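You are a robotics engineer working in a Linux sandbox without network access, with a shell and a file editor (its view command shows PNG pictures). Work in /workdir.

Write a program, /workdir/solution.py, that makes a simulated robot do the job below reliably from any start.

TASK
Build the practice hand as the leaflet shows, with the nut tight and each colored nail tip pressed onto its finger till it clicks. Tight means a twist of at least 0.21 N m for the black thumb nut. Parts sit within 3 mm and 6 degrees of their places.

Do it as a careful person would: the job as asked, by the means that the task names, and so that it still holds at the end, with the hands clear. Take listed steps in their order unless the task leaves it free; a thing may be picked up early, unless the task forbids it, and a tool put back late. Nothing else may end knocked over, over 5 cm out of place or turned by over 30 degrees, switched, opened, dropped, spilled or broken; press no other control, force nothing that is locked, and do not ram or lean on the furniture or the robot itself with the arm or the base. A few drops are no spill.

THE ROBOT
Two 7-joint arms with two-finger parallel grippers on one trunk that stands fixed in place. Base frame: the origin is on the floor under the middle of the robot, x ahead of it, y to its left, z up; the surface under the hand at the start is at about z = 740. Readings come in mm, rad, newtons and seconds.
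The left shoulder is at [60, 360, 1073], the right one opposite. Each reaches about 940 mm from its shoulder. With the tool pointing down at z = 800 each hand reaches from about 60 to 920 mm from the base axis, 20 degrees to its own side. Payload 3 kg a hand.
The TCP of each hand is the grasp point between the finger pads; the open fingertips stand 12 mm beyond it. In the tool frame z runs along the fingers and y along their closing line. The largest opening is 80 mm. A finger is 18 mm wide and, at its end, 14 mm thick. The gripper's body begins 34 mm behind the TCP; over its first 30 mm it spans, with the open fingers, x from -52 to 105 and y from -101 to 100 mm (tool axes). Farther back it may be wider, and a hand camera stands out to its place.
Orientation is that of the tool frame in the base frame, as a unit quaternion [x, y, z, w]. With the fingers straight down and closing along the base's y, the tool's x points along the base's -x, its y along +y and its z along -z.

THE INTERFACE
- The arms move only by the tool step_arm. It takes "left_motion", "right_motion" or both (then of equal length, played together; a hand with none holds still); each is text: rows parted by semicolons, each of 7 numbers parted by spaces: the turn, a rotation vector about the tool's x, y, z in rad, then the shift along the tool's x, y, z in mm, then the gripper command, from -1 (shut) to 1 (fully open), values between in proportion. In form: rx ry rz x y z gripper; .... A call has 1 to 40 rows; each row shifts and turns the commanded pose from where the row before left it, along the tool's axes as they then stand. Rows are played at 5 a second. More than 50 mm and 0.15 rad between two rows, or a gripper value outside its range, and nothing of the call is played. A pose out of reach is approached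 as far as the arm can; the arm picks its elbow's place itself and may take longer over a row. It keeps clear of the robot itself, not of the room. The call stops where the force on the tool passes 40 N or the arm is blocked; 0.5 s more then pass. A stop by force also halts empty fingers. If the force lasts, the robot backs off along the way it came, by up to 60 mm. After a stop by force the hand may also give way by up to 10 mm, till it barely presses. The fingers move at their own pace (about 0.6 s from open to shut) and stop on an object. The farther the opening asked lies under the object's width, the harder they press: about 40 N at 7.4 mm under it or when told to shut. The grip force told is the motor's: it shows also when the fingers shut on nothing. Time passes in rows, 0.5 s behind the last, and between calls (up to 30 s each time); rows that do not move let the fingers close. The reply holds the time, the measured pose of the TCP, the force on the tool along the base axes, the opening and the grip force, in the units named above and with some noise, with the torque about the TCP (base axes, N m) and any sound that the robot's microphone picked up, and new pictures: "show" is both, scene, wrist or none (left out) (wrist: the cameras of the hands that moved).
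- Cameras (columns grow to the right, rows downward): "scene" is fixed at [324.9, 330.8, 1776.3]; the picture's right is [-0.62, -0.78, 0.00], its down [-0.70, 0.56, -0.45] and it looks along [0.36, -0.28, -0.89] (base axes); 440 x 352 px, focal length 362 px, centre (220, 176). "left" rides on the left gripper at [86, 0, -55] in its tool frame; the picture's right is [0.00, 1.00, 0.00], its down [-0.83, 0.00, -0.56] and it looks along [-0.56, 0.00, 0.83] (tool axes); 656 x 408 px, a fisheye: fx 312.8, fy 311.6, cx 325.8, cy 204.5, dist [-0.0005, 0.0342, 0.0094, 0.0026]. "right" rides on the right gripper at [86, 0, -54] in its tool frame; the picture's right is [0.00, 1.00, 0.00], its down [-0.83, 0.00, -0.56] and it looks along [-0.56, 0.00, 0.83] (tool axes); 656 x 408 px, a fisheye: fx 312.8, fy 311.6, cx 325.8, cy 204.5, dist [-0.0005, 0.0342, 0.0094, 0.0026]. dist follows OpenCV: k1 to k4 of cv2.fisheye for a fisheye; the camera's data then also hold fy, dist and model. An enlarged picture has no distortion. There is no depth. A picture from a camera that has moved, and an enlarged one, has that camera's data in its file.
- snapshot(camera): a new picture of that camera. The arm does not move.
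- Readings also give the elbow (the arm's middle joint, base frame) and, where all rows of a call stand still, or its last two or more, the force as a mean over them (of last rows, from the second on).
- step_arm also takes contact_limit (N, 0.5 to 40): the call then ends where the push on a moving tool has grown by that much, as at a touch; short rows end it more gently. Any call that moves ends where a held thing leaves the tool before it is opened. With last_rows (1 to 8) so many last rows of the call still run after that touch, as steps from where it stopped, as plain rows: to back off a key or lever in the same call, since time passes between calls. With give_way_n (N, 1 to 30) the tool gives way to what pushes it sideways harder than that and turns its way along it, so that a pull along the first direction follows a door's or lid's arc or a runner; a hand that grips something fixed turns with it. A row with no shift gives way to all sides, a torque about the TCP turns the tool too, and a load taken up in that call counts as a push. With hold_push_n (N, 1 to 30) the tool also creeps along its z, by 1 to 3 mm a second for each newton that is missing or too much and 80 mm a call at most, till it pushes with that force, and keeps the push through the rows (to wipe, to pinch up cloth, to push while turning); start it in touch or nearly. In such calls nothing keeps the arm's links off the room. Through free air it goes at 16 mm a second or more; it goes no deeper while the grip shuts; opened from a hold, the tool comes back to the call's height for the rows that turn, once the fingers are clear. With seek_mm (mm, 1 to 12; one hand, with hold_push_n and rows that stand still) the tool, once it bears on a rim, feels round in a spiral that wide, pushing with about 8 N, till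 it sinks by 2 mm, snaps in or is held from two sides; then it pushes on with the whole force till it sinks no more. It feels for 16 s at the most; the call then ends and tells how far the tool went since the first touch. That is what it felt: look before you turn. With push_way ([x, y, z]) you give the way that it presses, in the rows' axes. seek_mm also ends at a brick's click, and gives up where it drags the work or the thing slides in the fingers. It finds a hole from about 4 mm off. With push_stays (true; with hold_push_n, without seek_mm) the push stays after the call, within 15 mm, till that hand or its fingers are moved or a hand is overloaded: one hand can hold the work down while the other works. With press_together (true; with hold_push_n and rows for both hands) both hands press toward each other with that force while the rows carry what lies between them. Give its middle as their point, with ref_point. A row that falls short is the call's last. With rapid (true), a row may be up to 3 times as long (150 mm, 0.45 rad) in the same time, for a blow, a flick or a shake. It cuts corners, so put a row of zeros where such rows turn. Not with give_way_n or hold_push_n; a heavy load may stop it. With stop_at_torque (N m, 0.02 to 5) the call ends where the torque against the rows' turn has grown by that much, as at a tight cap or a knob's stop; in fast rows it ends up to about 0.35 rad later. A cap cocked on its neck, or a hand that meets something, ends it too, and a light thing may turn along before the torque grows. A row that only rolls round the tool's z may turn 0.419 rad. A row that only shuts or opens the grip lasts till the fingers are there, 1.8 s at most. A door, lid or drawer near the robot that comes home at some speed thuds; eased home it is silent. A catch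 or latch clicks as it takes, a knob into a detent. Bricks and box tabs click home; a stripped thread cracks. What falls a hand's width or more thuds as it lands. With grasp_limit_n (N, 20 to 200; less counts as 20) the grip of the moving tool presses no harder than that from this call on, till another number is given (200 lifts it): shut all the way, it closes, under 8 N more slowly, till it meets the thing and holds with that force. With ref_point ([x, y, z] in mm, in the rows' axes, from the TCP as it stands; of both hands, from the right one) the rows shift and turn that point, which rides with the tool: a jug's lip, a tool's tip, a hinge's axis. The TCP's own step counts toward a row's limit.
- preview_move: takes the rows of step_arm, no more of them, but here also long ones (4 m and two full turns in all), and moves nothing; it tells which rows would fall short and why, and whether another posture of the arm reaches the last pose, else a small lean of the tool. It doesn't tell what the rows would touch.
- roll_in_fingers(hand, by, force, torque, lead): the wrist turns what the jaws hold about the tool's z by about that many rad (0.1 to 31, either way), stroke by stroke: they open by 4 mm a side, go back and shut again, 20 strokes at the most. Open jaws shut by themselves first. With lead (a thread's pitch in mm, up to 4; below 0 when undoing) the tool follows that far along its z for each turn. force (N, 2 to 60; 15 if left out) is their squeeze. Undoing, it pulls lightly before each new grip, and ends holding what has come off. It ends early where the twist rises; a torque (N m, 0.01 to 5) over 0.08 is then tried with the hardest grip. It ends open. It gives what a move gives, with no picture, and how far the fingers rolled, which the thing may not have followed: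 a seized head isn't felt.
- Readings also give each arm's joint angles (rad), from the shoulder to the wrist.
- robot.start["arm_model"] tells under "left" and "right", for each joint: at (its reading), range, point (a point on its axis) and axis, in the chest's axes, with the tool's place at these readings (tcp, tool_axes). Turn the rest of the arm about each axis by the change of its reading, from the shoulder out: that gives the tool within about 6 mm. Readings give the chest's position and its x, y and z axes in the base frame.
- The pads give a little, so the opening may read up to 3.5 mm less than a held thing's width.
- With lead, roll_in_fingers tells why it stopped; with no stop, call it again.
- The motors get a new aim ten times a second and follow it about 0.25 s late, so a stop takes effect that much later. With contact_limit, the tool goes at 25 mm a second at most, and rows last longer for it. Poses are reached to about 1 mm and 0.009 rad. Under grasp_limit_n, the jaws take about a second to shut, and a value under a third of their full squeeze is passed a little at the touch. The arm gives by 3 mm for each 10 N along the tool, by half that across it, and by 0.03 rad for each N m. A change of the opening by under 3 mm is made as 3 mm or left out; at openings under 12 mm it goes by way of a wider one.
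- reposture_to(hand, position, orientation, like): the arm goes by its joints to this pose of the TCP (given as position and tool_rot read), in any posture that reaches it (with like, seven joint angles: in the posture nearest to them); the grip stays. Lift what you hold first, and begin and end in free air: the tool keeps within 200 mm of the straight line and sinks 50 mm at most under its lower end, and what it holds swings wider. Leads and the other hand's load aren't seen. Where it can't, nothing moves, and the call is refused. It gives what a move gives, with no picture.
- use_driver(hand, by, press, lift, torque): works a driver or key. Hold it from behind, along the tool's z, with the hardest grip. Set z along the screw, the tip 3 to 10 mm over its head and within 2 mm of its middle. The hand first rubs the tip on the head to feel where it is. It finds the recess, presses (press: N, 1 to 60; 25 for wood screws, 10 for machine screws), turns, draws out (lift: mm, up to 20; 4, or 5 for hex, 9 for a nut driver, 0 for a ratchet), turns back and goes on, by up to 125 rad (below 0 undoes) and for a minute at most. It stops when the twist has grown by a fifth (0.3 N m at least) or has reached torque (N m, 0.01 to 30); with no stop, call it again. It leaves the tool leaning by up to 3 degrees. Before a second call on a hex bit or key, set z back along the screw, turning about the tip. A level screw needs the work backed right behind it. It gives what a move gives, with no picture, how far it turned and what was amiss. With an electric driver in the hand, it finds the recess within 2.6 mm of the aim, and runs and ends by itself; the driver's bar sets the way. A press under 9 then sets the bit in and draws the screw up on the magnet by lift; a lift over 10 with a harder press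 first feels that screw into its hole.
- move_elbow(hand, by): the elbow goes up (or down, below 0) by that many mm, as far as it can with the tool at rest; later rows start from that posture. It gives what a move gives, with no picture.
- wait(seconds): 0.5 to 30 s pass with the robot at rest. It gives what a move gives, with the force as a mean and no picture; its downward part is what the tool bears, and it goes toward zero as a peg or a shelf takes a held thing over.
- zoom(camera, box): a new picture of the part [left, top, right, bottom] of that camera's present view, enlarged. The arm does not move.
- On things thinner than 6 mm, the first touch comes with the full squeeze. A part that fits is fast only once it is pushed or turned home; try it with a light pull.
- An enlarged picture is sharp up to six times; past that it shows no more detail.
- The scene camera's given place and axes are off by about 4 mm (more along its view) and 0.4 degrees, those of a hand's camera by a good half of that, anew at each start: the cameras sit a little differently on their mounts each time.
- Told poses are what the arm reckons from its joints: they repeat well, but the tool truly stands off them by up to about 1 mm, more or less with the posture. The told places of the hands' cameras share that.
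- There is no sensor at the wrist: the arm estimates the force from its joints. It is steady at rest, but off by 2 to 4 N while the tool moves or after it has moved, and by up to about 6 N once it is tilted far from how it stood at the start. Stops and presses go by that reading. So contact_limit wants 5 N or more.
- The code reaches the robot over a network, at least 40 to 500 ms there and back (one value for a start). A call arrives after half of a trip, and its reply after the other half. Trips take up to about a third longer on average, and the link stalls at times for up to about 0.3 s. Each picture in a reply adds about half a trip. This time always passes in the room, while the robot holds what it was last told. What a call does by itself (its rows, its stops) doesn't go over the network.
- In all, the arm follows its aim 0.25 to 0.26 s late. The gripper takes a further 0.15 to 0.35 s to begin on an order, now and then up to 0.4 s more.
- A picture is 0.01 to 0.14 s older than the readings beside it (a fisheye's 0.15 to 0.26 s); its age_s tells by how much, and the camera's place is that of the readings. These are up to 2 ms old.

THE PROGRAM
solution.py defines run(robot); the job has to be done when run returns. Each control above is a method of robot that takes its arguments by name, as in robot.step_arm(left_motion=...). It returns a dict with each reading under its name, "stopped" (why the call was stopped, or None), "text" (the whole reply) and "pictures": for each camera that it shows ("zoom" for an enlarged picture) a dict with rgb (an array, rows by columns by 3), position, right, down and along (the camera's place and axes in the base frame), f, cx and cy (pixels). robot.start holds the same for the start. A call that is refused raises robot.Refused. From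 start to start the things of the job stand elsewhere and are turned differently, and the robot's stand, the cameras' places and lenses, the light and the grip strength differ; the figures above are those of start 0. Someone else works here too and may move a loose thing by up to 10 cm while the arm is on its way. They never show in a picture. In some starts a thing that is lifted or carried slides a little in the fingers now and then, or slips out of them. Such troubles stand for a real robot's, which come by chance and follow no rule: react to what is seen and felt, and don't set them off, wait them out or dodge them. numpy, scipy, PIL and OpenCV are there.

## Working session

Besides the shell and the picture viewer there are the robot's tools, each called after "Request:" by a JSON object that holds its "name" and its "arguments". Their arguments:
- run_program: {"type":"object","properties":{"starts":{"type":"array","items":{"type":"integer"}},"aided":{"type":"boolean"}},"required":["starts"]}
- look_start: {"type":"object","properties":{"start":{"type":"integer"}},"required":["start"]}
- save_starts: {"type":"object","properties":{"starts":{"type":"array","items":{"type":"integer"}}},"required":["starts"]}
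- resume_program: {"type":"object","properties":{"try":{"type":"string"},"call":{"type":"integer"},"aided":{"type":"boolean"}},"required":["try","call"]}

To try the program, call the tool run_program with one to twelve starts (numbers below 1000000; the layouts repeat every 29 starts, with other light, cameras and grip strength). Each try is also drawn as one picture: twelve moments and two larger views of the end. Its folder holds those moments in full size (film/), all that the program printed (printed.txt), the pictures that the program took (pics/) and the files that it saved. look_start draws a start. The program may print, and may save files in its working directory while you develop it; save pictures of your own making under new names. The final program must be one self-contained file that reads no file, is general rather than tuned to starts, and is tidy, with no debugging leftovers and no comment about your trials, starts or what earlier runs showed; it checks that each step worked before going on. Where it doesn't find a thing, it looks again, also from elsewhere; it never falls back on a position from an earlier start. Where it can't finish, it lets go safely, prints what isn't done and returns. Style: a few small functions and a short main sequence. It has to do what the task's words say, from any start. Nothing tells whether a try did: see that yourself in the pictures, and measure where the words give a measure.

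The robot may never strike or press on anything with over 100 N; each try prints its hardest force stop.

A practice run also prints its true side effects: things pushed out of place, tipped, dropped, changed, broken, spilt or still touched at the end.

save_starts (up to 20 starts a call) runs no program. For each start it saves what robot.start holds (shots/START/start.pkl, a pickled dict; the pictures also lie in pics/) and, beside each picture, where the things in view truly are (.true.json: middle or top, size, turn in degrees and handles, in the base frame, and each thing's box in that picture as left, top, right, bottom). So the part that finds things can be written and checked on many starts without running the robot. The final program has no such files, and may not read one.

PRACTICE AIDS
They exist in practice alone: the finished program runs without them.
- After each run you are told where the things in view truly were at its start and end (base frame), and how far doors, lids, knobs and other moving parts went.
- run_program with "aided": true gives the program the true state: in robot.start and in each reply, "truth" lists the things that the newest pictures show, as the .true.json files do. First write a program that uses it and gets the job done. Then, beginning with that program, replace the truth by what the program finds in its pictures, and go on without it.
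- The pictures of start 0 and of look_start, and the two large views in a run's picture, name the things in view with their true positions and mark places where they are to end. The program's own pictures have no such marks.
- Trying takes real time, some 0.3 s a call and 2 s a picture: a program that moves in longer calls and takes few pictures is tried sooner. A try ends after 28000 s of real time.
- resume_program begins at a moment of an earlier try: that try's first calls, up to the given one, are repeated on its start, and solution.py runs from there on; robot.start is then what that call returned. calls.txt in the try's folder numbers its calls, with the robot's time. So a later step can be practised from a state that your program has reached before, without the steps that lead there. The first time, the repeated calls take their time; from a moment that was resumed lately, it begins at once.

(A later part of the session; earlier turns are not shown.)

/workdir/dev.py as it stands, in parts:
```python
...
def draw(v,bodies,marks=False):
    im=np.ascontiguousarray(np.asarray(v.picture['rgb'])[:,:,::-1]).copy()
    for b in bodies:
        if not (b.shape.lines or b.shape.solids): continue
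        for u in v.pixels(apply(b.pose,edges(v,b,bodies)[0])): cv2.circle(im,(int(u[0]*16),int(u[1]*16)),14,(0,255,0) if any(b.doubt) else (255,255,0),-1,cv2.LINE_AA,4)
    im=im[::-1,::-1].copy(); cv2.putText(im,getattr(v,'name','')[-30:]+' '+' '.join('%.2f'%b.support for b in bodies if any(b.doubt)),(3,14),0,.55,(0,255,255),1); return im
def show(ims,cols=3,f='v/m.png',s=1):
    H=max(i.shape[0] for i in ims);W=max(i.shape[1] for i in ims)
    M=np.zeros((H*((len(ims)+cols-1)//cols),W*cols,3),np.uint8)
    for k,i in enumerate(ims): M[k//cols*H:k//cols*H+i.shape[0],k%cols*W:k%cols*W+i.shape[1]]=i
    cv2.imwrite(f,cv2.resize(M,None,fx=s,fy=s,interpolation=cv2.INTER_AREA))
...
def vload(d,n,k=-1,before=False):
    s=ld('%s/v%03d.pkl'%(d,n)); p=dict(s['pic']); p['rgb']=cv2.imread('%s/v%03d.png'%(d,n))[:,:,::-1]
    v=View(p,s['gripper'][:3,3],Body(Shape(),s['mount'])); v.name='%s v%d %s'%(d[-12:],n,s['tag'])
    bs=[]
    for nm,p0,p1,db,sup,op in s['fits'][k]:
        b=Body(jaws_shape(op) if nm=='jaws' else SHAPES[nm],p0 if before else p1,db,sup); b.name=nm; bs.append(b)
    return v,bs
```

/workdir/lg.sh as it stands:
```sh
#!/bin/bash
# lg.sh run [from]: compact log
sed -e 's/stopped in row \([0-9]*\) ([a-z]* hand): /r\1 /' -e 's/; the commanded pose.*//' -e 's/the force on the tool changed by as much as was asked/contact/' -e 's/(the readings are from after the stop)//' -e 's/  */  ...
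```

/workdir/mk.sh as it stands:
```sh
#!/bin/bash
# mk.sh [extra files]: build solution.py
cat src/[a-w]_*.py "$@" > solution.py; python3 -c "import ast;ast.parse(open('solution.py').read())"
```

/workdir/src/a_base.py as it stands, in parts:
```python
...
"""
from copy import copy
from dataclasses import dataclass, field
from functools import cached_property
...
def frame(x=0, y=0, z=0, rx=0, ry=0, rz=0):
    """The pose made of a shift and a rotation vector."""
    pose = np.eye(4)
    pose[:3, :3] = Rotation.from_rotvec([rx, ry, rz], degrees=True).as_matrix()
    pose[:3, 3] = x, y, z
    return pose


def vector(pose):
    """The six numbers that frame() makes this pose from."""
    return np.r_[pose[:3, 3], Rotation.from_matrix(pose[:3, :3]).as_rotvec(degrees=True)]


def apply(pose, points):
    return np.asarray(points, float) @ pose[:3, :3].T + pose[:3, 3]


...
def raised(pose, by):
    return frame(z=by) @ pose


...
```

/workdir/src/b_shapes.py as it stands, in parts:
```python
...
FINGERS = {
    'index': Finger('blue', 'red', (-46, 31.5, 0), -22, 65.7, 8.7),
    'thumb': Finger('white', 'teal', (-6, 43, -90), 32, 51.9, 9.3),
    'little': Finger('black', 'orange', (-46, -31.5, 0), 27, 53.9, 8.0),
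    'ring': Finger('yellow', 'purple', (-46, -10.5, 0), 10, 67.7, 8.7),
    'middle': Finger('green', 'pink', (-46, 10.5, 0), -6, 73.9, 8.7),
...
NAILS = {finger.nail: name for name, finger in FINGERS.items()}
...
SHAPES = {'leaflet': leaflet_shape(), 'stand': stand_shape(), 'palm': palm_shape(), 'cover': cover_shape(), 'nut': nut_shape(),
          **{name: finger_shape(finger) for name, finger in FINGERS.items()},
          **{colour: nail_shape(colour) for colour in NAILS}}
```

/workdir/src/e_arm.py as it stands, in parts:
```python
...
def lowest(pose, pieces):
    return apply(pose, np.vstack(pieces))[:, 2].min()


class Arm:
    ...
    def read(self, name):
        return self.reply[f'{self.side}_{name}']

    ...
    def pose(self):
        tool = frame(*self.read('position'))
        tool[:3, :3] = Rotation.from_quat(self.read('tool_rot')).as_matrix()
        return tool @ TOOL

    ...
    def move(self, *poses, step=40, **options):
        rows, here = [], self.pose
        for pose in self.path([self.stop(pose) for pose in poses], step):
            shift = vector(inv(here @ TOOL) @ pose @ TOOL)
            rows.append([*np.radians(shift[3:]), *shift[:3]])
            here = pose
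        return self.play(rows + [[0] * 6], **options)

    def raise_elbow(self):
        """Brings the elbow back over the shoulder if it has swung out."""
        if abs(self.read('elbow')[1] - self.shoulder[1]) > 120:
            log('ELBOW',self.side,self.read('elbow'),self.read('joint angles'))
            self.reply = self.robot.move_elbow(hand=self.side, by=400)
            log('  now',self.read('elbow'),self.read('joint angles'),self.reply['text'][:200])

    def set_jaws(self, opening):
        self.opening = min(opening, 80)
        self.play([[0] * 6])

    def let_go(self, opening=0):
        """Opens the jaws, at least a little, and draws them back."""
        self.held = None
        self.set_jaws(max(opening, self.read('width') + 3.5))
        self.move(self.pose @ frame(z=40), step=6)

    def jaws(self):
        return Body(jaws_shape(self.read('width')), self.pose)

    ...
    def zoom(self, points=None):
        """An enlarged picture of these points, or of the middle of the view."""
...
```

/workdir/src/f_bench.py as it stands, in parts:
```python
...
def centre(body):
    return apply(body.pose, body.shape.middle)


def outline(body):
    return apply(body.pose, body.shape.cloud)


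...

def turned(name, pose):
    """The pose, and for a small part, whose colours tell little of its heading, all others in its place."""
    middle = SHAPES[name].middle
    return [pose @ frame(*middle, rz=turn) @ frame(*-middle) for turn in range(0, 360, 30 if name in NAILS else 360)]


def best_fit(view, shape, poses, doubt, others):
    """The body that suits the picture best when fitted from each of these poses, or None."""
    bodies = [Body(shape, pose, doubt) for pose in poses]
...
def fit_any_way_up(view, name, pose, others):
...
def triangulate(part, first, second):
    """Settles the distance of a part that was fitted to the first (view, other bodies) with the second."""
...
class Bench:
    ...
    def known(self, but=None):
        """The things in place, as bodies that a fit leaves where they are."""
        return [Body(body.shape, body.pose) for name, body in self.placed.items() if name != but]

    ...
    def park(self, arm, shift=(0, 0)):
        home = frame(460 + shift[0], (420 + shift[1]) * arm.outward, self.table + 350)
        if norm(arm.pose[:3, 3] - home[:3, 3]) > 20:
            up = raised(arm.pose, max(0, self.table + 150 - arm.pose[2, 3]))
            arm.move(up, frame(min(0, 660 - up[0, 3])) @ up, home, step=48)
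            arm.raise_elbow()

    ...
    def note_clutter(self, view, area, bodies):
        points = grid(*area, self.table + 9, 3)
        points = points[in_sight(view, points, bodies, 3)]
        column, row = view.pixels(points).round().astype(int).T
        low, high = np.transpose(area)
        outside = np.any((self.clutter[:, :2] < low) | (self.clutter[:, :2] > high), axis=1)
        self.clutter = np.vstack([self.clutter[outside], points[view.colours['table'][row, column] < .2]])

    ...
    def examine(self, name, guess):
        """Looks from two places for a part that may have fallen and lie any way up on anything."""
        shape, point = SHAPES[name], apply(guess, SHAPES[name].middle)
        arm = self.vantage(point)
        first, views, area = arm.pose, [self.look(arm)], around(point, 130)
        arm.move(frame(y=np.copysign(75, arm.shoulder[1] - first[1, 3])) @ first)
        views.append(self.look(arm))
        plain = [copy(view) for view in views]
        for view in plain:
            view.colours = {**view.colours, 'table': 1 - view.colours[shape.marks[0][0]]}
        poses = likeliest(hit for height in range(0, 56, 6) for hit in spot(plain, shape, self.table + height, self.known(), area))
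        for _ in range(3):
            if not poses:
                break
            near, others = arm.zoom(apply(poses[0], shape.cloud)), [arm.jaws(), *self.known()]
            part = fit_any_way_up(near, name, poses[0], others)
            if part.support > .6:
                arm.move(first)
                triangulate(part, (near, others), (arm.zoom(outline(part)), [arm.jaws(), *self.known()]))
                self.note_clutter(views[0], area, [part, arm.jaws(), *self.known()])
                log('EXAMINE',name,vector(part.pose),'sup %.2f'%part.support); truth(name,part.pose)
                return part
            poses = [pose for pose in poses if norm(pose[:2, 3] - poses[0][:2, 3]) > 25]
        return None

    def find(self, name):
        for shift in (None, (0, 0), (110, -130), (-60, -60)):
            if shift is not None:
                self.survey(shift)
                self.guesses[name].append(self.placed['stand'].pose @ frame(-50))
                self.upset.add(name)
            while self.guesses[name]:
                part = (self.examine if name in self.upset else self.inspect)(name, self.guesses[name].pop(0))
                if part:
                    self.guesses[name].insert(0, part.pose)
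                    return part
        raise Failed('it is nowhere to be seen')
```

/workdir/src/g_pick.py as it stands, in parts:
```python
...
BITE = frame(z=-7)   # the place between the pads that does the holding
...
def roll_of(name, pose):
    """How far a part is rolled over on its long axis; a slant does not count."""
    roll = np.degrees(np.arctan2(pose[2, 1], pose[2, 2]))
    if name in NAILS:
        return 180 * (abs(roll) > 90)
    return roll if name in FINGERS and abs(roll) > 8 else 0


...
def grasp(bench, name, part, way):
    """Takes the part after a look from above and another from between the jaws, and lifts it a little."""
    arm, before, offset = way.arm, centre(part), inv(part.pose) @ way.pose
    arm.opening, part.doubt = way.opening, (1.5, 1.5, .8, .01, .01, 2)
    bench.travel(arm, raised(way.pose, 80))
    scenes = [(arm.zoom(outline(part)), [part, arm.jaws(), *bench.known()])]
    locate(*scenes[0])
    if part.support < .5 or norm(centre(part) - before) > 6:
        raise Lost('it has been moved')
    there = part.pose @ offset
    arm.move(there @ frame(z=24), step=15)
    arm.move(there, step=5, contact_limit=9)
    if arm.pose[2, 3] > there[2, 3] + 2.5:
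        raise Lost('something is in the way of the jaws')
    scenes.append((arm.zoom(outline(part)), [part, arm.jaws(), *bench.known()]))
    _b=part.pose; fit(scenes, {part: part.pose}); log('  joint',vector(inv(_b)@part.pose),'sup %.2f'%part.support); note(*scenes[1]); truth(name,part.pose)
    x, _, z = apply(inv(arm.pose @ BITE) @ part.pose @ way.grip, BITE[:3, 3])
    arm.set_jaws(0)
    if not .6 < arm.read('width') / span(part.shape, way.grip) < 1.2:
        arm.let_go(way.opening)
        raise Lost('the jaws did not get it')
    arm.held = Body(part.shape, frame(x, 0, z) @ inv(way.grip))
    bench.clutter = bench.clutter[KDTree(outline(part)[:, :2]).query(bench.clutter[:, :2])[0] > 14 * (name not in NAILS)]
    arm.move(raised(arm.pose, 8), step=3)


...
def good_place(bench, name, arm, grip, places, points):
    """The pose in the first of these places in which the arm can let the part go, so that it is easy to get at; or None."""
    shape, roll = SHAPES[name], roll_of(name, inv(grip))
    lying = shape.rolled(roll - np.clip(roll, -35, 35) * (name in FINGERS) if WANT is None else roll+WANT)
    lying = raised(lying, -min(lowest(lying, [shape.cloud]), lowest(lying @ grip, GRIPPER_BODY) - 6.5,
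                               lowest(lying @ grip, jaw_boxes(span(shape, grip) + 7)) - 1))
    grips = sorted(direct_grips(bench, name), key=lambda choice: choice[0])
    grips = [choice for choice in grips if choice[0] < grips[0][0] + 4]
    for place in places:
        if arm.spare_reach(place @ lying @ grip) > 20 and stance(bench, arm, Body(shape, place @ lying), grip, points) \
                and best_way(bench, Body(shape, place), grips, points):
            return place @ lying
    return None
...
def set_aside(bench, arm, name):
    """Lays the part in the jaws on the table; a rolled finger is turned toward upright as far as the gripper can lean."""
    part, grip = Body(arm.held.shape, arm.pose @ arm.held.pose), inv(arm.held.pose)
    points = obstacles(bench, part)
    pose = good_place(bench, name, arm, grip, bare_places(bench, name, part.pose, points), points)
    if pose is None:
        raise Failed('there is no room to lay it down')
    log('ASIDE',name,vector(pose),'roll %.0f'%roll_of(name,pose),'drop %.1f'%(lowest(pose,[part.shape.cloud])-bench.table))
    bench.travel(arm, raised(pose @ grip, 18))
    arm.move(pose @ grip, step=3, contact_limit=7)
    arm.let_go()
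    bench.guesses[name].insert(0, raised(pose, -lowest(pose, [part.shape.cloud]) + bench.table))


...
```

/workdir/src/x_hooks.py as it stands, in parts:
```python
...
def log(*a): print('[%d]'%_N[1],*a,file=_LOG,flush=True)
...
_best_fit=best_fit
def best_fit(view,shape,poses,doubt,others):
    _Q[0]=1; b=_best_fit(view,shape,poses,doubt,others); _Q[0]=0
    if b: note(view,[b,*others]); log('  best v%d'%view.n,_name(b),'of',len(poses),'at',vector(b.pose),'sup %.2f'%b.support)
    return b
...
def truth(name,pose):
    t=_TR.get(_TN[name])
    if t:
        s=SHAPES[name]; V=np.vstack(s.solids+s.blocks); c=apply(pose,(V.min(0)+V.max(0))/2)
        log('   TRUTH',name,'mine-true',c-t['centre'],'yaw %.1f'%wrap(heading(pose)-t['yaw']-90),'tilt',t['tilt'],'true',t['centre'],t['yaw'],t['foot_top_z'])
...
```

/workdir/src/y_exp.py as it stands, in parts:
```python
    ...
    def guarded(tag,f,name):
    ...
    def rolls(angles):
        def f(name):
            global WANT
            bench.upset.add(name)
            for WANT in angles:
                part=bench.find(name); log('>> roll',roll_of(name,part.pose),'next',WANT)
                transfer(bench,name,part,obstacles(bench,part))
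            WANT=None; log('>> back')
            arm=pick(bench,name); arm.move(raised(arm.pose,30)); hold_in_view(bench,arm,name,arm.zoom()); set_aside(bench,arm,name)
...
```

```bash
cd /workdir; ./lg.sh 024_start0 | grep -E "^\[(79|8[0-7])\]"; grep -A14 -E "^\[(8[0-6])\] step" runs/024_start0/texts.txt | grep -E "^\[|stop|left_(pos|force|joint|elbow|width|mom)" | cut -c1-260; ./lg.sh 024_start3 | grep -E "^\[(5[4-8]|7[3-9])\]"
```

```text
[79] fit v21 red moved [-0.49 -0.48 1.01 -0.65 0.31 0.39] at [474.53 16.6 741.08 0.76 1.69 -0.7 ] sup 1.00
[79] EXAMINE red [475.73 16.6 739.04 -1.53 0.13 -0.66] sup 1.00
[79] TRUTH red mine-true [-0.73 0.77 -1.12] yaw 0.3 tilt 0 true [470.0, 16.0, 744.0] -91.0 [740.0, 747.0]
[81] fit v22 red moved [-0.3 -0.41 1.44 -0. 0. -0.19] at [475.44 16.23 740.49 -1.53 0.12 -0.85] sup 1.00
[83] left cl9 t 166.7 [472.2, 16.6, 756.6] F [-0.2, 1.3, -0.8] w 30.0 STOP None {}
[84] joint [ 0.09 0.07 -0.17 -0. 0. 0.02] sup 0.91
[84] TRUTH red mine-true [-0.94 0.49 0.16] yaw 0.2 tilt 0 true [470.0, 16.0, 744.0] -91.0 [740.0, 747.0]
[85] left {} t 168.3 [473.1, 16.5, 759.5] F [-1.0, 1.8, 1.7] w 0.0 STOP r1 the force on the tool passed its limit at 40 N 
[87] EXC Lost('the jaws did not get it') @ guarded:1369 > flip:1388 > pick:1162 > grasp:1047
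[87] ===== roll little
[80] step_arm {'left_motion': '0.01335 -0.00091 0.00276 -15.23551 1.05990 27.76734 -0.25750'} 
left_position: [473.1, 17.2, 834.6]
left_force: [-1.5, 1.2, -1.3]
left_moment: [-0.09, -0.05, 0.04]
left_width: 30.0
left_joint angles: [-1.785, -0.461, 2.513, 2.253, 0.553, 0.557, 0.295]
left_elbow: [149.8, 175.1, 1326.2]
[82] step_arm {'left_motion': '0.00068 0.00107 0.00219 0.17336 0.33163 13.64914 -0.25750;0.'} 
left_position: [472.8, 16.4, 780.4]
left_force: [-0.5, -1.0, 0.1]
left_moment: [0.08, 0.01, 0.07]
left_width: 30.0
left_joint angles: [-1.78, -0.627, 2.536, 2.199, 0.794, 0.522, 0.119]
left_elbow: [156.0, 135.0, 1289.1]
[83] step_arm {'left_motion': '-0.00106 -0.00036 -0.00024 0.04975 0.19099 4.87768 -0.25750;', 'contact_limit': '9'} 
left_position: [472.2, 16.6, 756.6]
left_force: [-0.2, 1.3, -0.8]
left_moment: [-0.12, -0.06, 0.02]
left_width: 30.0
left_joint angles: [-1.759, -0.707, 2.531, 2.169, 0.895, 0.517, 0.059]
left_elbow: [155.2, 117.1, 1269.1]
[85] step_arm {'left_motion': '0.00000 0.00000 0.00000 0.00000 0.00000 0.00000 -1.00000'} 
left_position: [473.1, 16.5, 759.5]
left_force: [-1.0, 1.8, 1.7]
left_moment: [-0.19, -0.07, 0.02]
left_width: 0.0
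left_joint angles: [-1.756, -0.702, 2.524, 2.169, 0.887, 0.524, 0.065]
left_elbow: [154.0, 118.0, 1271.0]
[86] step_arm {'left_motion': '0.00000 0.00000 0.00000 0.00000 0.00000 0.00000 -0.25750'} 
left_position: [473.0, 16.6, 758.3]
left_force: [0.9, -0.2, 0.5]
left_moment: [0.01, 0.01, 0.09]
left_width: 30.0
left_joint angles: [-1.758, -0.705, 2.525, 2.168, 0.89, 0.522, 0.063]
left_elbow: [153.8, 117.0, 1269.9]
[56] best v16 thumb of 1 at [ 510.77 -374.16 742.56 -2.89 -0.76 94.42] sup 0.35
[56] best v16 thumb of 1 at [ 501.04 -378.93 745.22 47.69 58.1 89.07] sup 0.41
[56] best v16 thumb of 1 at [ 500.99 -375.36 751.57 76.43 89.73 64.94] sup 0.45
[56] best v16 thumb of 1 at [ 504.41 -375.91 754.82 93.8 103.4 49.12] sup 0.60
[56] best v16 thumb of 1 at [ 507.62 -375.56 755.21 106.59 115. 31.15] sup 0.63
[56] best v16 thumb of 1 at [ 516.96 -374.25 758.76 -100.35 -103.9 39.15] sup 0.54
[56] best v16 thumb of 1 at [ 518.87 -373.54 752.92 -55.21 -68.23 71.41] sup 0.46
[56] best v16 thumb of 1 at [ 512.86 -372.58 745.9 -13.37 -15.56 92.35] sup 0.45
[56] best v16 thumb of 1 at [ 512.18 -375.1 742.78 -7.68 -5.42 93.25] sup 0.38
[56] best v16 thumb of 1 at [ 501.01 -379.32 745.61 46.56 56.89 88.62] sup 0.46
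[56] best v16 thumb of 1 at [ 504.35 -376.24 751.5 88.16 99.16 51.05] sup 0.62
[56] best v16 thumb of 1 at [ 506.84 -375.42 753.55 100.65 109.28 38.07] sup 0.57
[56] best v16 thumb of 1 at [ 508.06 -374.99 753.38 104.27 111.75 30.69] sup 0.58
[56] best v16 thumb of 1 at [ 517.04 -374.3 758.58 -100.47 -103.92 39.11] sup 0.54
[56] best v16 thumb of 1 at [ 518.63 -375. 753.07 -52.52 -65.7 72.84] sup 0.53
[56] best v16 thumb of 1 at [ 513.54 -372.66 746.52 -17.54 -17.94 91.24] sup 0.45
[58] fit v17 thumb moved [ 2.23 3.03 -4.02 0.65 0.72 0.43] at [ 502.48 -374.05 756.18 88.86 99.85 51.44] sup 0.56
[58] EXAMINE thumb [ 502.99 -374.18 757.92 93.49 103.95 48.56] sup 0.52
[58] TRUTH thumb mine-true [-0.13 -0.9 0.65] yaw -174.3 tilt 180 true [510.0, -392.0, 749.0] -178.0 [740.0, 758.0]
[58] TRANSFER thumb right roll 130 grip [ -30. 4.53 6.39 -118.48 -0. -0. ] there [ 0.03 0.62 2.93 0. -0. 0. ] open 33
[75] best v21 thumb of 1 at [ 512.59 -380.66 747.9 10.72 8.73 102.01] sup 0.35
[75] best v21 thumb of 1 at [ 505.9 -384.35 751.76 42.6 50. 99.14] sup 0.43
[75] best v21 thumb of 1 at [ 504.58 -380.09 757.62 67.38 82.96 76.92] sup 0.51
[75] best v21 thumb of 1 at [ 507.78 -380.12 761.53 88.96 104.91 60.82] sup 0.57
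[75] best v21 thumb of 1 at [ 514.03 -381.88 766.64 -108.96 -134.35 -22.78] sup 0.64
[75] best v21 thumb of 1 at [ 521.48 -379.02 764.19 -86.82 -112.67 32.15] sup 0.54
[75] best v21 thumb of 1 at [ 522.43 -376.73 761.3 -67.74 -80.24 67.4 ] sup 0.49
[75] best v21 thumb of 1 at [ 521.4 -377. 750.65 -34.1 -38.33 90.48] sup 0.41
[75] best v21 thumb of 1 at [ 512.73 -380.78 747.6 11.07 9.29 101.84] sup 0.38
[75] best v21 thumb of 1 at [ 505.99 -383.46 751.58 45.14 54.64 96.78] sup 0.52
[75] best v21 thumb of 1 at [ 506.68 -380.35 757.66 76.64 92.59 69.21] sup 0.57
[75] best v21 thumb of 1 at [ 507.99 -380.17 761.27 89.32 105.15 60.55] sup 0.57
[75] best v21 thumb of 1 at [ 514.65 -382.17 764.77 115.3 136.22 22.63] sup 0.62
[75] best v21 thumb of 1 at [ 520.56 -378.75 763.2 -100.23 -118.93 22.29] sup 0.56
[75] best v21 thumb of 1 at [ 522.47 -376.67 761.72 -68.24 -81.32 66.18] sup 0.50
[75] best v21 thumb of 1 at [ 521.44 -377.48 748.71 -26.82 -31.46 92.5 ] sup 0.46
[77] fit v22 thumb moved [ 1.07 1.07 2.99 -0.8 -3.93 1.46] at [ 515.98 -380.41 762.25 115.62 132.09 19.26] sup 0.81
[77] EXAMINE thumb [ 514.89 -381.53 765.61 -114.79 -135.12 -18.83] sup 0.62
[77] TRUTH thumb mine-true [-2.76 -1.32 4.45] yaw -78.9 tilt 180 true [519.0, -398.0, 749.0] -175.0 [740.0, 758.0]
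[77] TRANSFER thumb right roll 172 grip [ -30. 1.78 4.02 -159.8 -0. -0. ] there [ 0.63 0.82 3.86 -0. -0. 0. ] open 33
[79] fit v23 thumb moved [-0.46 3.59 0.19 -0. -0. 3.26] at [ 518.5 -381.41 765.86 -118.36 -131.56 -18.72] sup 0.42
[79] EXC Lost('it has been moved') @ guarded:1369 > f:1384 > pick:1166 > transfer:1113 > grasp:1035
[79] ===== roll thumb
```

```bash
cd /workdir; python3 - <<'E'
from dev import *
ims=[]
for n in (16,21):
    v,bs=vload('runs/024_start3',n,0,True); ims.append(draw(v,bs[:1])); v,bs=vload('runs/024_start3',n,-1); ims.append(draw(v,[]))
for d,n in (('024_start10',10),):
    v,bs=vload('runs/'+d,n,-1); ims.append(draw(v,bs[:1]))
show(ims,3,s=.8)
E
```

```text
(no output)
```

View /workdir/v/m.png

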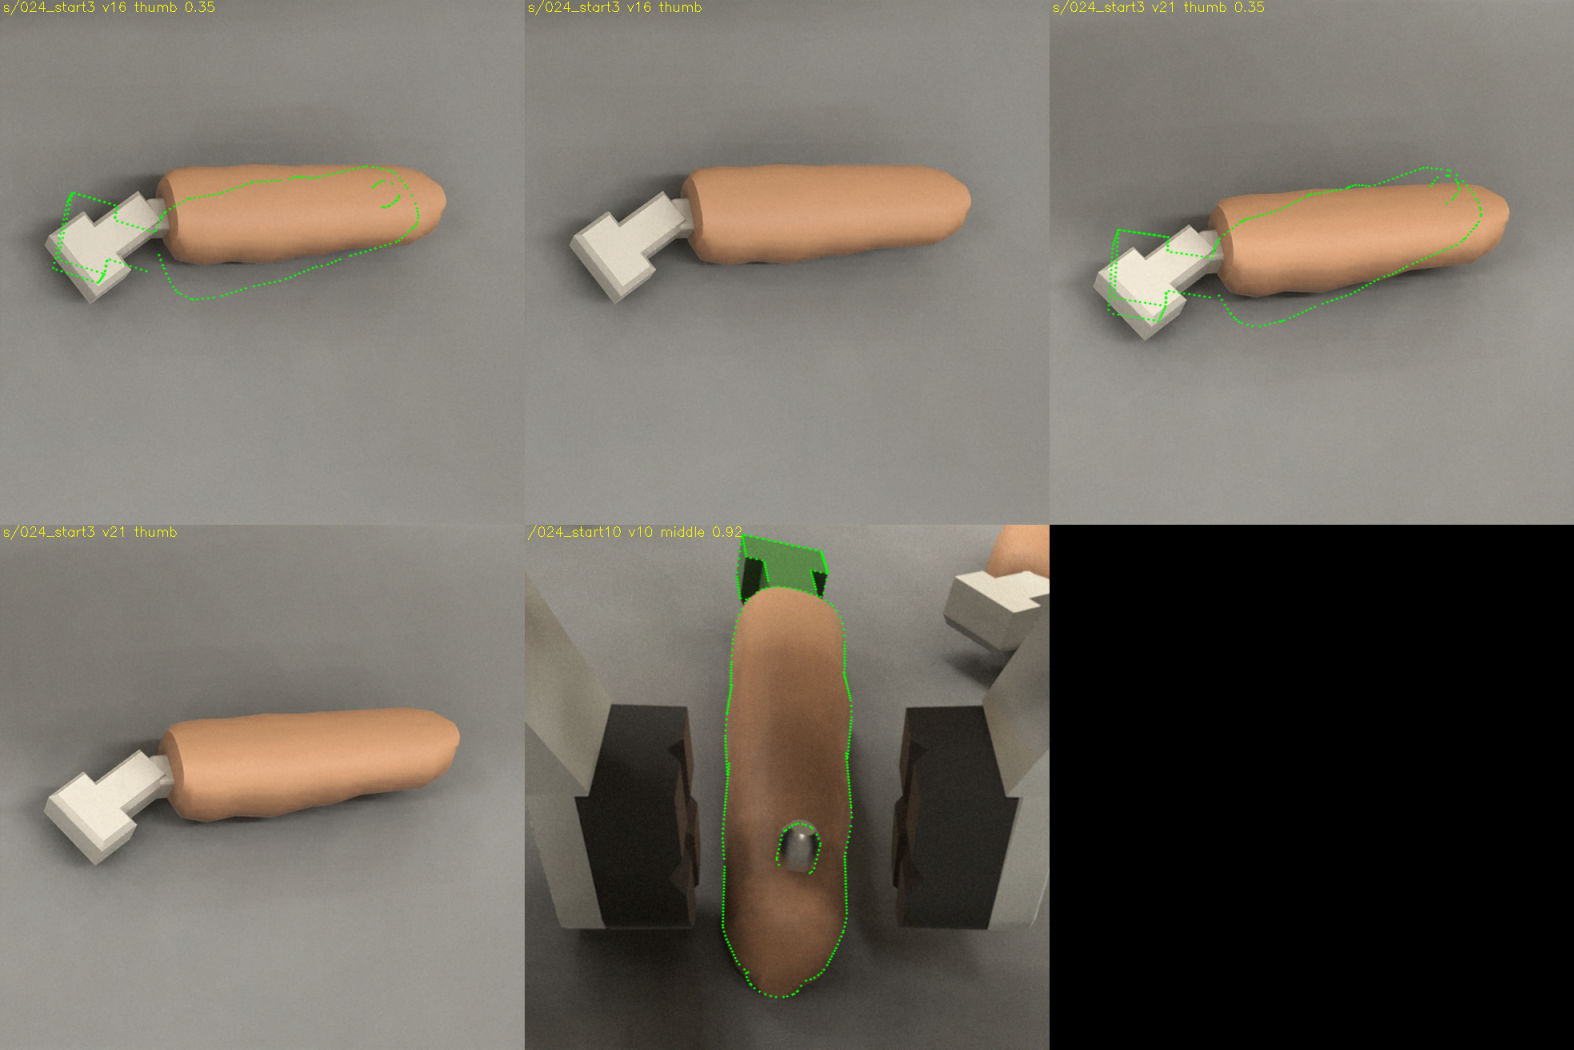

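```bash
cd /workdir; cat > ed.py <<'E'
def sub(f,a,b):
    s=open(f).read(); assert s.count(a)==1,(f,a,s.count(a)); open(f,'w').write(s.replace(a,b))
def between(f,a,b,new):
    s=open(f).read(); i=s.index(a); j=s.index(b,i); open(f,'w').write(s[:i]+new+s[j:])
A,B,C,D,E,F,G,H=['src/%s.py'%n for n in 'a_base b_shapes c_fit d_spot e_arm f_bench g_pick h_build'.split()]
E
python3 - <<'E'
from ed import *
between(E,'    def raise_elbow','    def set_jaws','''    def straighten(self):
        """Brings the elbow back over the shoulder if it has wandered round."""
        if abs(self.read('joint angles')[2]) > .6:
            log('ELBOW',self.side,self.read('elbow'),self.read('joint angles'))
            with suppress(self.robot.Refused):
                self.reply = self.robot.reposture_to(hand=self.side, position=self.read('position'), orientation=self.read('tool_rot'),
                                                     like=self.robot.start[f'{self.side}_joint angles'])
            log('  now',self.read('elbow'),self.read('joint angles'),self.read('position'),self.reply['stopped'])

''')
sub(F,'arm.raise_elbow()','arm.straighten()')
sub(A,'from copy import copy\n','from contextlib import suppress\nfrom copy import copy\n')
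between(F,'def turned','def best_fit','''def turned(name, pose):
    """The pose, and others in its place with the headings that the part's colours leave open."""
    middle = SHAPES[name].middle
    turns = range(0, 360, 30) if name in NAILS else (0, -9, 9) if name in FINGERS else (0,)
    return [pose @ frame(*middle, rz=turn) @ frame(*-middle) for turn in turns]


''')
between(F,'        for _ in range(3):\n            if not poses','    def find','''        others, fits = [arm.jaws(), *self.known()], []
        while poses and len(fits) < 3 and all(part.support < .75 for part, _ in fits):
            near = arm.zoom(apply(poses[0], shape.cloud))
            fits.append((fit_any_way_up(near, name, poses[0], others), near))
            poses = [pose for pose in poses if norm(pose[:2, 3] - poses[0][:2, 3]) > 25]
        part, near = max(fits, key=lambda pair: pair[0].support, default=(None, None))
        if part is None or part.support < .55:
            return None
        arm.move(first)
        triangulate(part, (near, others), (arm.zoom(outline(part)), [arm.jaws(), *self.known()]))
        gap = outline(part)[:, 2].min() - self.table
        log('EXAMINE',name,vector(part.pose),'gap %.1f sup %.2f'%(gap,part.support)); truth(name,part.pose)
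        part.pose = raised(part.pose, -gap * (gap < 2))
        self.note_clutter(views[0], area, [part, arm.jaws(), *self.known()])
        return part if part.support > .5 else None

''')
sub(G,"np.clip(roll, -35, 35)","np.clip(roll, -20, 20)")
sub(G,'''    arm.move(pose @ grip, step=3, contact_limit=7)
    arm.let_go()
''','''    arm.move(raised(pose @ grip, -4), step=3, contact_limit=6)
    log('  down',arm.pose[2,3]-(pose@grip)[2,3],'gap %.1f'%(lowest(arm.pose@arm.held.pose,[part.shape.cloud])-bench.table))
    arm.let_go(arm.read('width') + 14)
''')
sub(G,'''    x, _, z = apply(inv(arm.pose @ BITE)''','''    if norm((part.pose @ offset - arm.pose)[:3, 3]) > 1.5:
        log('  correct',(part.pose @ offset - arm.pose)[:3, 3])
        arm.move(part.pose @ offset, step=3, contact_limit=7)
    x, _, z = apply(inv(arm.pose @ BITE)''')
s=open('src/y_exp.py').read().replace('40','20').replace("rolls((20,20)),'little')","rolls((20,20,20)),'little')").replace("guarded('roll',rolls((20,20)),'thumb'); guarded('roll',rolls((-20,-20)),'thumb')","guarded('roll',rolls((-25,-25,-25,-25)),'thumb')").replace("(20,20,20,20)","(25,25,25,25)").replace("(-20,-20,-20,-20)","(-25,-25,-25,-25)").replace("(20,20,20)","(25,25,25)")
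open('src/y_exp.py','w').write(s)
E
./mk.sh src/x_hooks.py src/y_exp.py; tail -14 src/y_exp.py; cat > t12.py <<'E'
from dev import *
for n in (16,21):
    v,bs=vload('runs/024_start3',n,0,True); t=time.time(); f=fit_any_way_up(v,'thumb',bs[0].pose,bs[1:]); print(f.support,roll_of('thumb',f.pose),centre(f),time.time()-t)
E
python3 t12.py
```

```text
        return f
    def flip(name):
        part=bench.find(name); log('>> flip',hand_over(bench,name,part,obstacles(bench,part))); bench.upset.add(name)
        arm=pick(bench,name); arm.move(raised(arm.pose,30)); hold_in_view(bench,arm,name,arm.zoom()); set_aside(bench,arm,name)
    y=bench.placed['stand'].pose[1,3]
    if y>100:
        guarded('flip',flip,'red'); guarded('roll',rolls((25,25,25)),'little')
    elif y>50:
        guarded('roll',rolls((-25,-25,-25,-25)),'thumb')
    elif y>0:
        guarded('roll',rolls((-25,-25,-25,-25)),'index')
    else:
        guarded('roll',rolls((25,25,25,25)),'middle')
    for arm in bench.arms: bench.park(arm)
0.9212962962962963 176.7987858127003 [ 509.21 -392.29  750.08] 3.8800010681152344
0.9227467811158798 178.8770128084508 [ 518.11 -398.37  749.51] 3.673854351043701
```

Request:
{"name": "run_program", "arguments": {"starts": [0,3,2,10], "aided": true}}

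```text
start 0: the program ran to its end; ended at 367 s after 182 calls; force stops 0; side effects: none; picture: runs/025_start0/film.png
truly, at the start (base frame, mm): practice hand palm middle [651.0, 340.0, 749.0], turned -58.0 degrees; practice hand cover middle [454.0, 380.0, 746.0], turned 32.0 degrees; practice thumb middle [714.0, -290.0, 749.0], turned -86.0 degrees; practice index finger middle [836.0, -197.0, 749.0], turned 58.0 degrees; practice middle finger middle [476.0, 71.0, 749.0], turned 111.0 degrees; practice ring finger middle [648.0, -68.0, 749.0], turned 35.0 degrees; practice little finger middle [518.0, -66.0, 749.0], turned -120.0 degrees; black thumb nut middle [627.0, 461.0, 748.0], turned -142.0 degrees; teal nail tip middle [768.0, 325.0, 762.0], turned -90.0 degrees; red nail tip middle [768.0, 460.0, 762.0], turned -90.0 degrees; pink nail tip middle [768.0, 370.0, 762.0], turned -90.0 degrees; purple nail tip middle [768.0, 280.0, 762.0], turned -90.0 degrees; orange nail tip middle [768.0, 415.0, 762.0], turned -90.0 degrees; leaflet middle [961.0, 100.0, 873.0], turned -75.0 degrees
truly, at the end (base frame, mm): practice hand palm middle [651.0, 340.0, 749.0], turned -58.0 degrees; practice hand cover middle [454.0, 380.0, 746.0], turned 32.0 degrees; practice thumb middle [714.0, -290.0, 749.0], turned -86.0 degrees; practice index finger middle [836.0, -197.0, 749.0], turned 58.0 degrees; practice middle finger middle [476.0, 71.0, 749.0], turned 111.0 degrees; practice ring finger middle [648.0, -68.0, 749.0], turned 35.0 degrees; practice little finger middle [528.0, -74.0, 749.0], turned -120.0 degrees; black thumb nut middle [627.0, 461.0, 748.0], turned -142.0 degrees; teal nail tip middle [768.0, 325.0, 762.0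], turned -90.0 degrees; red nail tip middle [440.0, -15.0, 744.0], turned -90.0 degrees; pink nail tip middle [768.0, 370.0, 762.0], turned -90.0 degrees; purple nail tip middle [768.0, 280.0, 762.0], turned -90.0 degrees; orange nail tip middle [768.0, 415.0, 762.0], turned -90.0 degrees

start 3: the program ran to its end; ended at 216 s after 112 calls; force stops 0; side effects: none; picture: runs/025_start3/film.png
truly, at the start (base frame, mm): practice hand palm middle [434.0, 287.0, 749.0], turned -8.0 degrees; practice hand cover middle [417.0, 431.0, 746.0], turned 174.0 degrees; practice thumb middle [561.0, -388.0, 749.0], turned 10.0 degrees; practice index finger middle [714.0, -257.0, 749.0], turned 102.0 degrees; practice middle finger middle [469.0, -241.0, 749.0], turned 21.0 degrees; practice ring finger middle [681.0, -133.0, 749.0], turned -8.0 degrees; practice little finger middle [572.0, -232.0, 749.0], turned -7.0 degrees; black thumb nut middle [849.0, 386.0, 748.0], turned 91.0 degrees; teal nail tip middle [675.0, 337.0, 762.0], turned -84.0 degrees; red nail tip middle [662.0, 471.0, 762.0], turned -84.0 degrees; pink nail tip middle [671.0, 381.0, 762.0], turned -84.0 degrees; purple nail tip middle [680.0, 292.0, 762.0], turned -84.0 degrees; orange nail tip middle [666.0, 426.0, 762.0], turned -84.0 degrees; nail tip holder middle [673.0, 382.0, 751.0], turned -84.0 degrees
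truly, at the end (base frame, mm): practice hand palm middle [434.0, 287.0, 749.0], turned -8.0 degrees; practice hand cover middle [417.0, 431.0, 746.0], turned 174.0 degrees; practice thumb middle [556.0, -390.0, 749.0], turned 0.0 degrees; practice index finger middle [714.0, -257.0, 749.0], turned 102.0 degrees; practice middle finger middle [469.0, -241.0, 749.0], turned 21.0 degrees; practice ring finger middle [681.0, -133.0, 749.0], turned -8.0 degrees; practice little finger middle [572.0, -232.0, 749.0], turned -7.0 degrees; black thumb nut middle [849.0, 386.0, 748.0], turned 91.0 degrees; teal nail tip middle [675.0, 337.0, 762.0], turned -84.0 degrees; red nail tip middle [662.0, 471.0, 762.0], turned -84.0 degrees; pink nail tip middle [671.0, 381.0, 762.0], turned -84.0 degrees; purple nail tip middle [680.0, 292.0, 762.0], turned -84.0 degrees; orange nail tip middle [666.0, 426.0, 762.0], turned -84.0 degrees; nail tip holder middle [673.0, 382.0, 751.0], turned -84.0 degrees

start 2: the program ran to its end; ended at 251 s after 150 calls; force stops 0; side effects: none; picture: runs/025_start2/film.png
truly, at the start (base frame, mm): practice hand palm middle [631.0, 260.0, 749.0], turned 112.0 degrees; practice hand cover middle [628.0, 445.0, 746.0], turned 23.0 degrees; practice thumb middle [687.0, -191.0, 749.0], turned -88.0 degrees; practice index finger middle [654.0, -418.0, 749.0], turned -76.0 degrees; practice middle finger middle [839.0, -288.0, 749.0], turned -42.0 degrees; practice ring finger middle [660.0, -118.0, 749.0], turned -56.0 degrees; practice little finger middle [645.0, -296.0, 749.0], turned 139.0 degrees; black thumb nut middle [840.0, 479.0, 748.0], turned 25.0 degrees; teal nail tip middle [793.0, 234.0, 762.0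], turned -92.0 degrees; red nail tip middle [797.0, 369.0, 762.0], turned -92.0 degrees; pink nail tip middle [794.0, 279.0, 762.0], turned -92.0 degrees; purple nail tip middle [792.0, 189.0, 762.0], turned -92.0 degrees; orange nail tip middle [796.0, 324.0, 762.0], turned -92.0 degrees; leaflet middle [977.0, 16.0, 873.0], turned -84.0 degrees; nail tip holder middle [796.0, 279.0, 751.0], turned -92.0 degrees
truly, at the end (base frame, mm): practice hand palm middle [631.0, 260.0, 749.0], turned 112.0 degrees; practice hand cover middle [628.0, 445.0, 746.0], turned 23.0 degrees; practice thumb middle [687.0, -191.0, 749.0], turned -88.0 degrees; practice index finger middle [673.0, -420.0, 749.0], turned -120.0 degrees; practice middle finger middle [839.0, -288.0, 749.0], turned -42.0 degrees; practice ring finger middle [660.0, -118.0, 749.0], turned -56.0 degrees; practice little finger middle [645.0, -296.0, 749.0], turned 139.0 degrees; black thumb nut middle [840.0, 479.0, 748.0], turned 25.0 degrees; teal nail tip middle [793.0, 234.0, 762.0], turned -92.0 degrees; red nail tip middle [797.0, 369.0, 762.0], turned -92.0 degrees; pink nail tip middle [794.0, 279.0, 762.0], turned -92.0 degrees; purple nail tip middle [792.0, 189.0, 762.0], turned -92.0 degrees; orange nail tip middle [796.0, 324.0, 762.0], turned -92.0 degrees

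start 10: the program ran to its end; ended at 327 s after 170 calls; force stops 0; side effects: none; picture: runs/025_start10/film.png
truly, at the start (base frame, mm): practice hand palm middle [498.0, 152.0, 749.0], turned -96.0 degrees; practice hand cover middle [632.0, 358.0, 746.0], turned 167.0 degrees; practice thumb middle [661.0, -223.0, 749.0], turned 146.0 degrees; practice index finger middle [446.0, -338.0, 749.0], turned -103.0 degrees; practice middle finger middle [587.0, -279.0, 749.0], turned -21.0 degrees; practice ring finger middle [535.0, -172.0, 749.0], turned -107.0 degrees; practice little finger middle [773.0, -237.0, 749.0], turned -98.0 degrees; black thumb nut middle [679.0, 141.0, 748.0], turned 73.0 degrees; teal nail tip middle [802.0, 104.0, 762.0], turned -90.0 degrees; red nail tip middle [801.0, 239.0, 762.0], turned -90.0 degrees; pink nail tip middle [801.0, 149.0, 762.0], turned -90.0 degrees; purple nail tip middle [802.0, 59.0, 762.0], turned -90.0 degrees; orange nail tip middle [801.0, 194.0, 762.0], turned -90.0 degrees; nail tip holder middle [803.0, 149.0, 751.0], turned -90.0 degrees; leaflet middle [948.0, -50.0, 873.0], turned -88.0 degrees
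truly, at the end (base frame, mm): practice hand palm middle [498.0, 152.0, 749.0], turned -96.0 degrees; practice hand cover middle [632.0, 358.0, 746.0], turned 167.0 degrees; practice thumb middle [661.0, -223.0, 749.0], turned 146.0 degrees; practice index finger middle [446.0, -338.0, 749.0], turned -103.0 degrees; practice middle finger middle [585.0, -332.0, 749.0], turned 0.0 degrees; practice ring finger middle [535.0, -172.0, 749.0], turned -107.0 degrees; practice little finger middle [773.0, -237.0, 749.0], turned -98.0 degrees; black thumb nut middle [679.0, 141.0, 748.0], turned 73.0 degrees; teal nail tip middle [802.0, 104.0, 762.0], turned -90.0 degrees; red nail tip middle [801.0, 239.0, 762.0], turned -90.0 degrees; pink nail tip middle [801.0, 149.0, 762.0], turned -90.0 degrees; purple nail tip middle [802.0, 59.0, 762.0], turned -90.0 degrees; orange nail tip middle [801.0, 194.0, 762.0], turned -90.0 degrees
```

```bash
cd /workdir; ls; ls src; wc -l src/*
```

```text
calL.pkl
calL2.pkl
dev.py
devfit.py
ed.py
exp1.py
fing.pkl
fing2.pkl
fit2.py
fit2_stand.py
fit3.py
fit_cover.py
fit_fing.py
fit_fing2.py
fit_jaw.py
fit_nail.py
fit_palm.py
fit_stand.py
lay.py
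layouts.pkl
lg.sh
lib0.py
mk.sh
mklay.py
mont.py
nail.pkl
old
pics
pk.py
plan.py
pos8.pkl
runs
s1.txt
s2.txt
shots
simplan.py
solution.py
src
stand.pkl
start0
t1.py
t10.py
t11.py
t12.py
t13.py
t2.py
t3.py
t4.py
t5.py
t6.py
t7.py
t8.py
t9.py
tools.py
track.py
v
vv.py
a_base.py
b_shapes.py
c_fit.py
d_spot.py
e_arm.py
f_bench.py
g_pick.py
h_build.py
x_hooks.py
y_exp.py
y_full.py
   60 src/a_base.py
  209 src/b_shapes.py
  177 src/c_fit.py
   57 src/d_spot.py
  126 src/e_arm.py
  259 src/f_bench.py
  289 src/g_pick.py
  132 src/h_build.py
   62 src/x_hooks.py
   37 src/y_exp.py
   13 src/y_full.py
 1421 total
```

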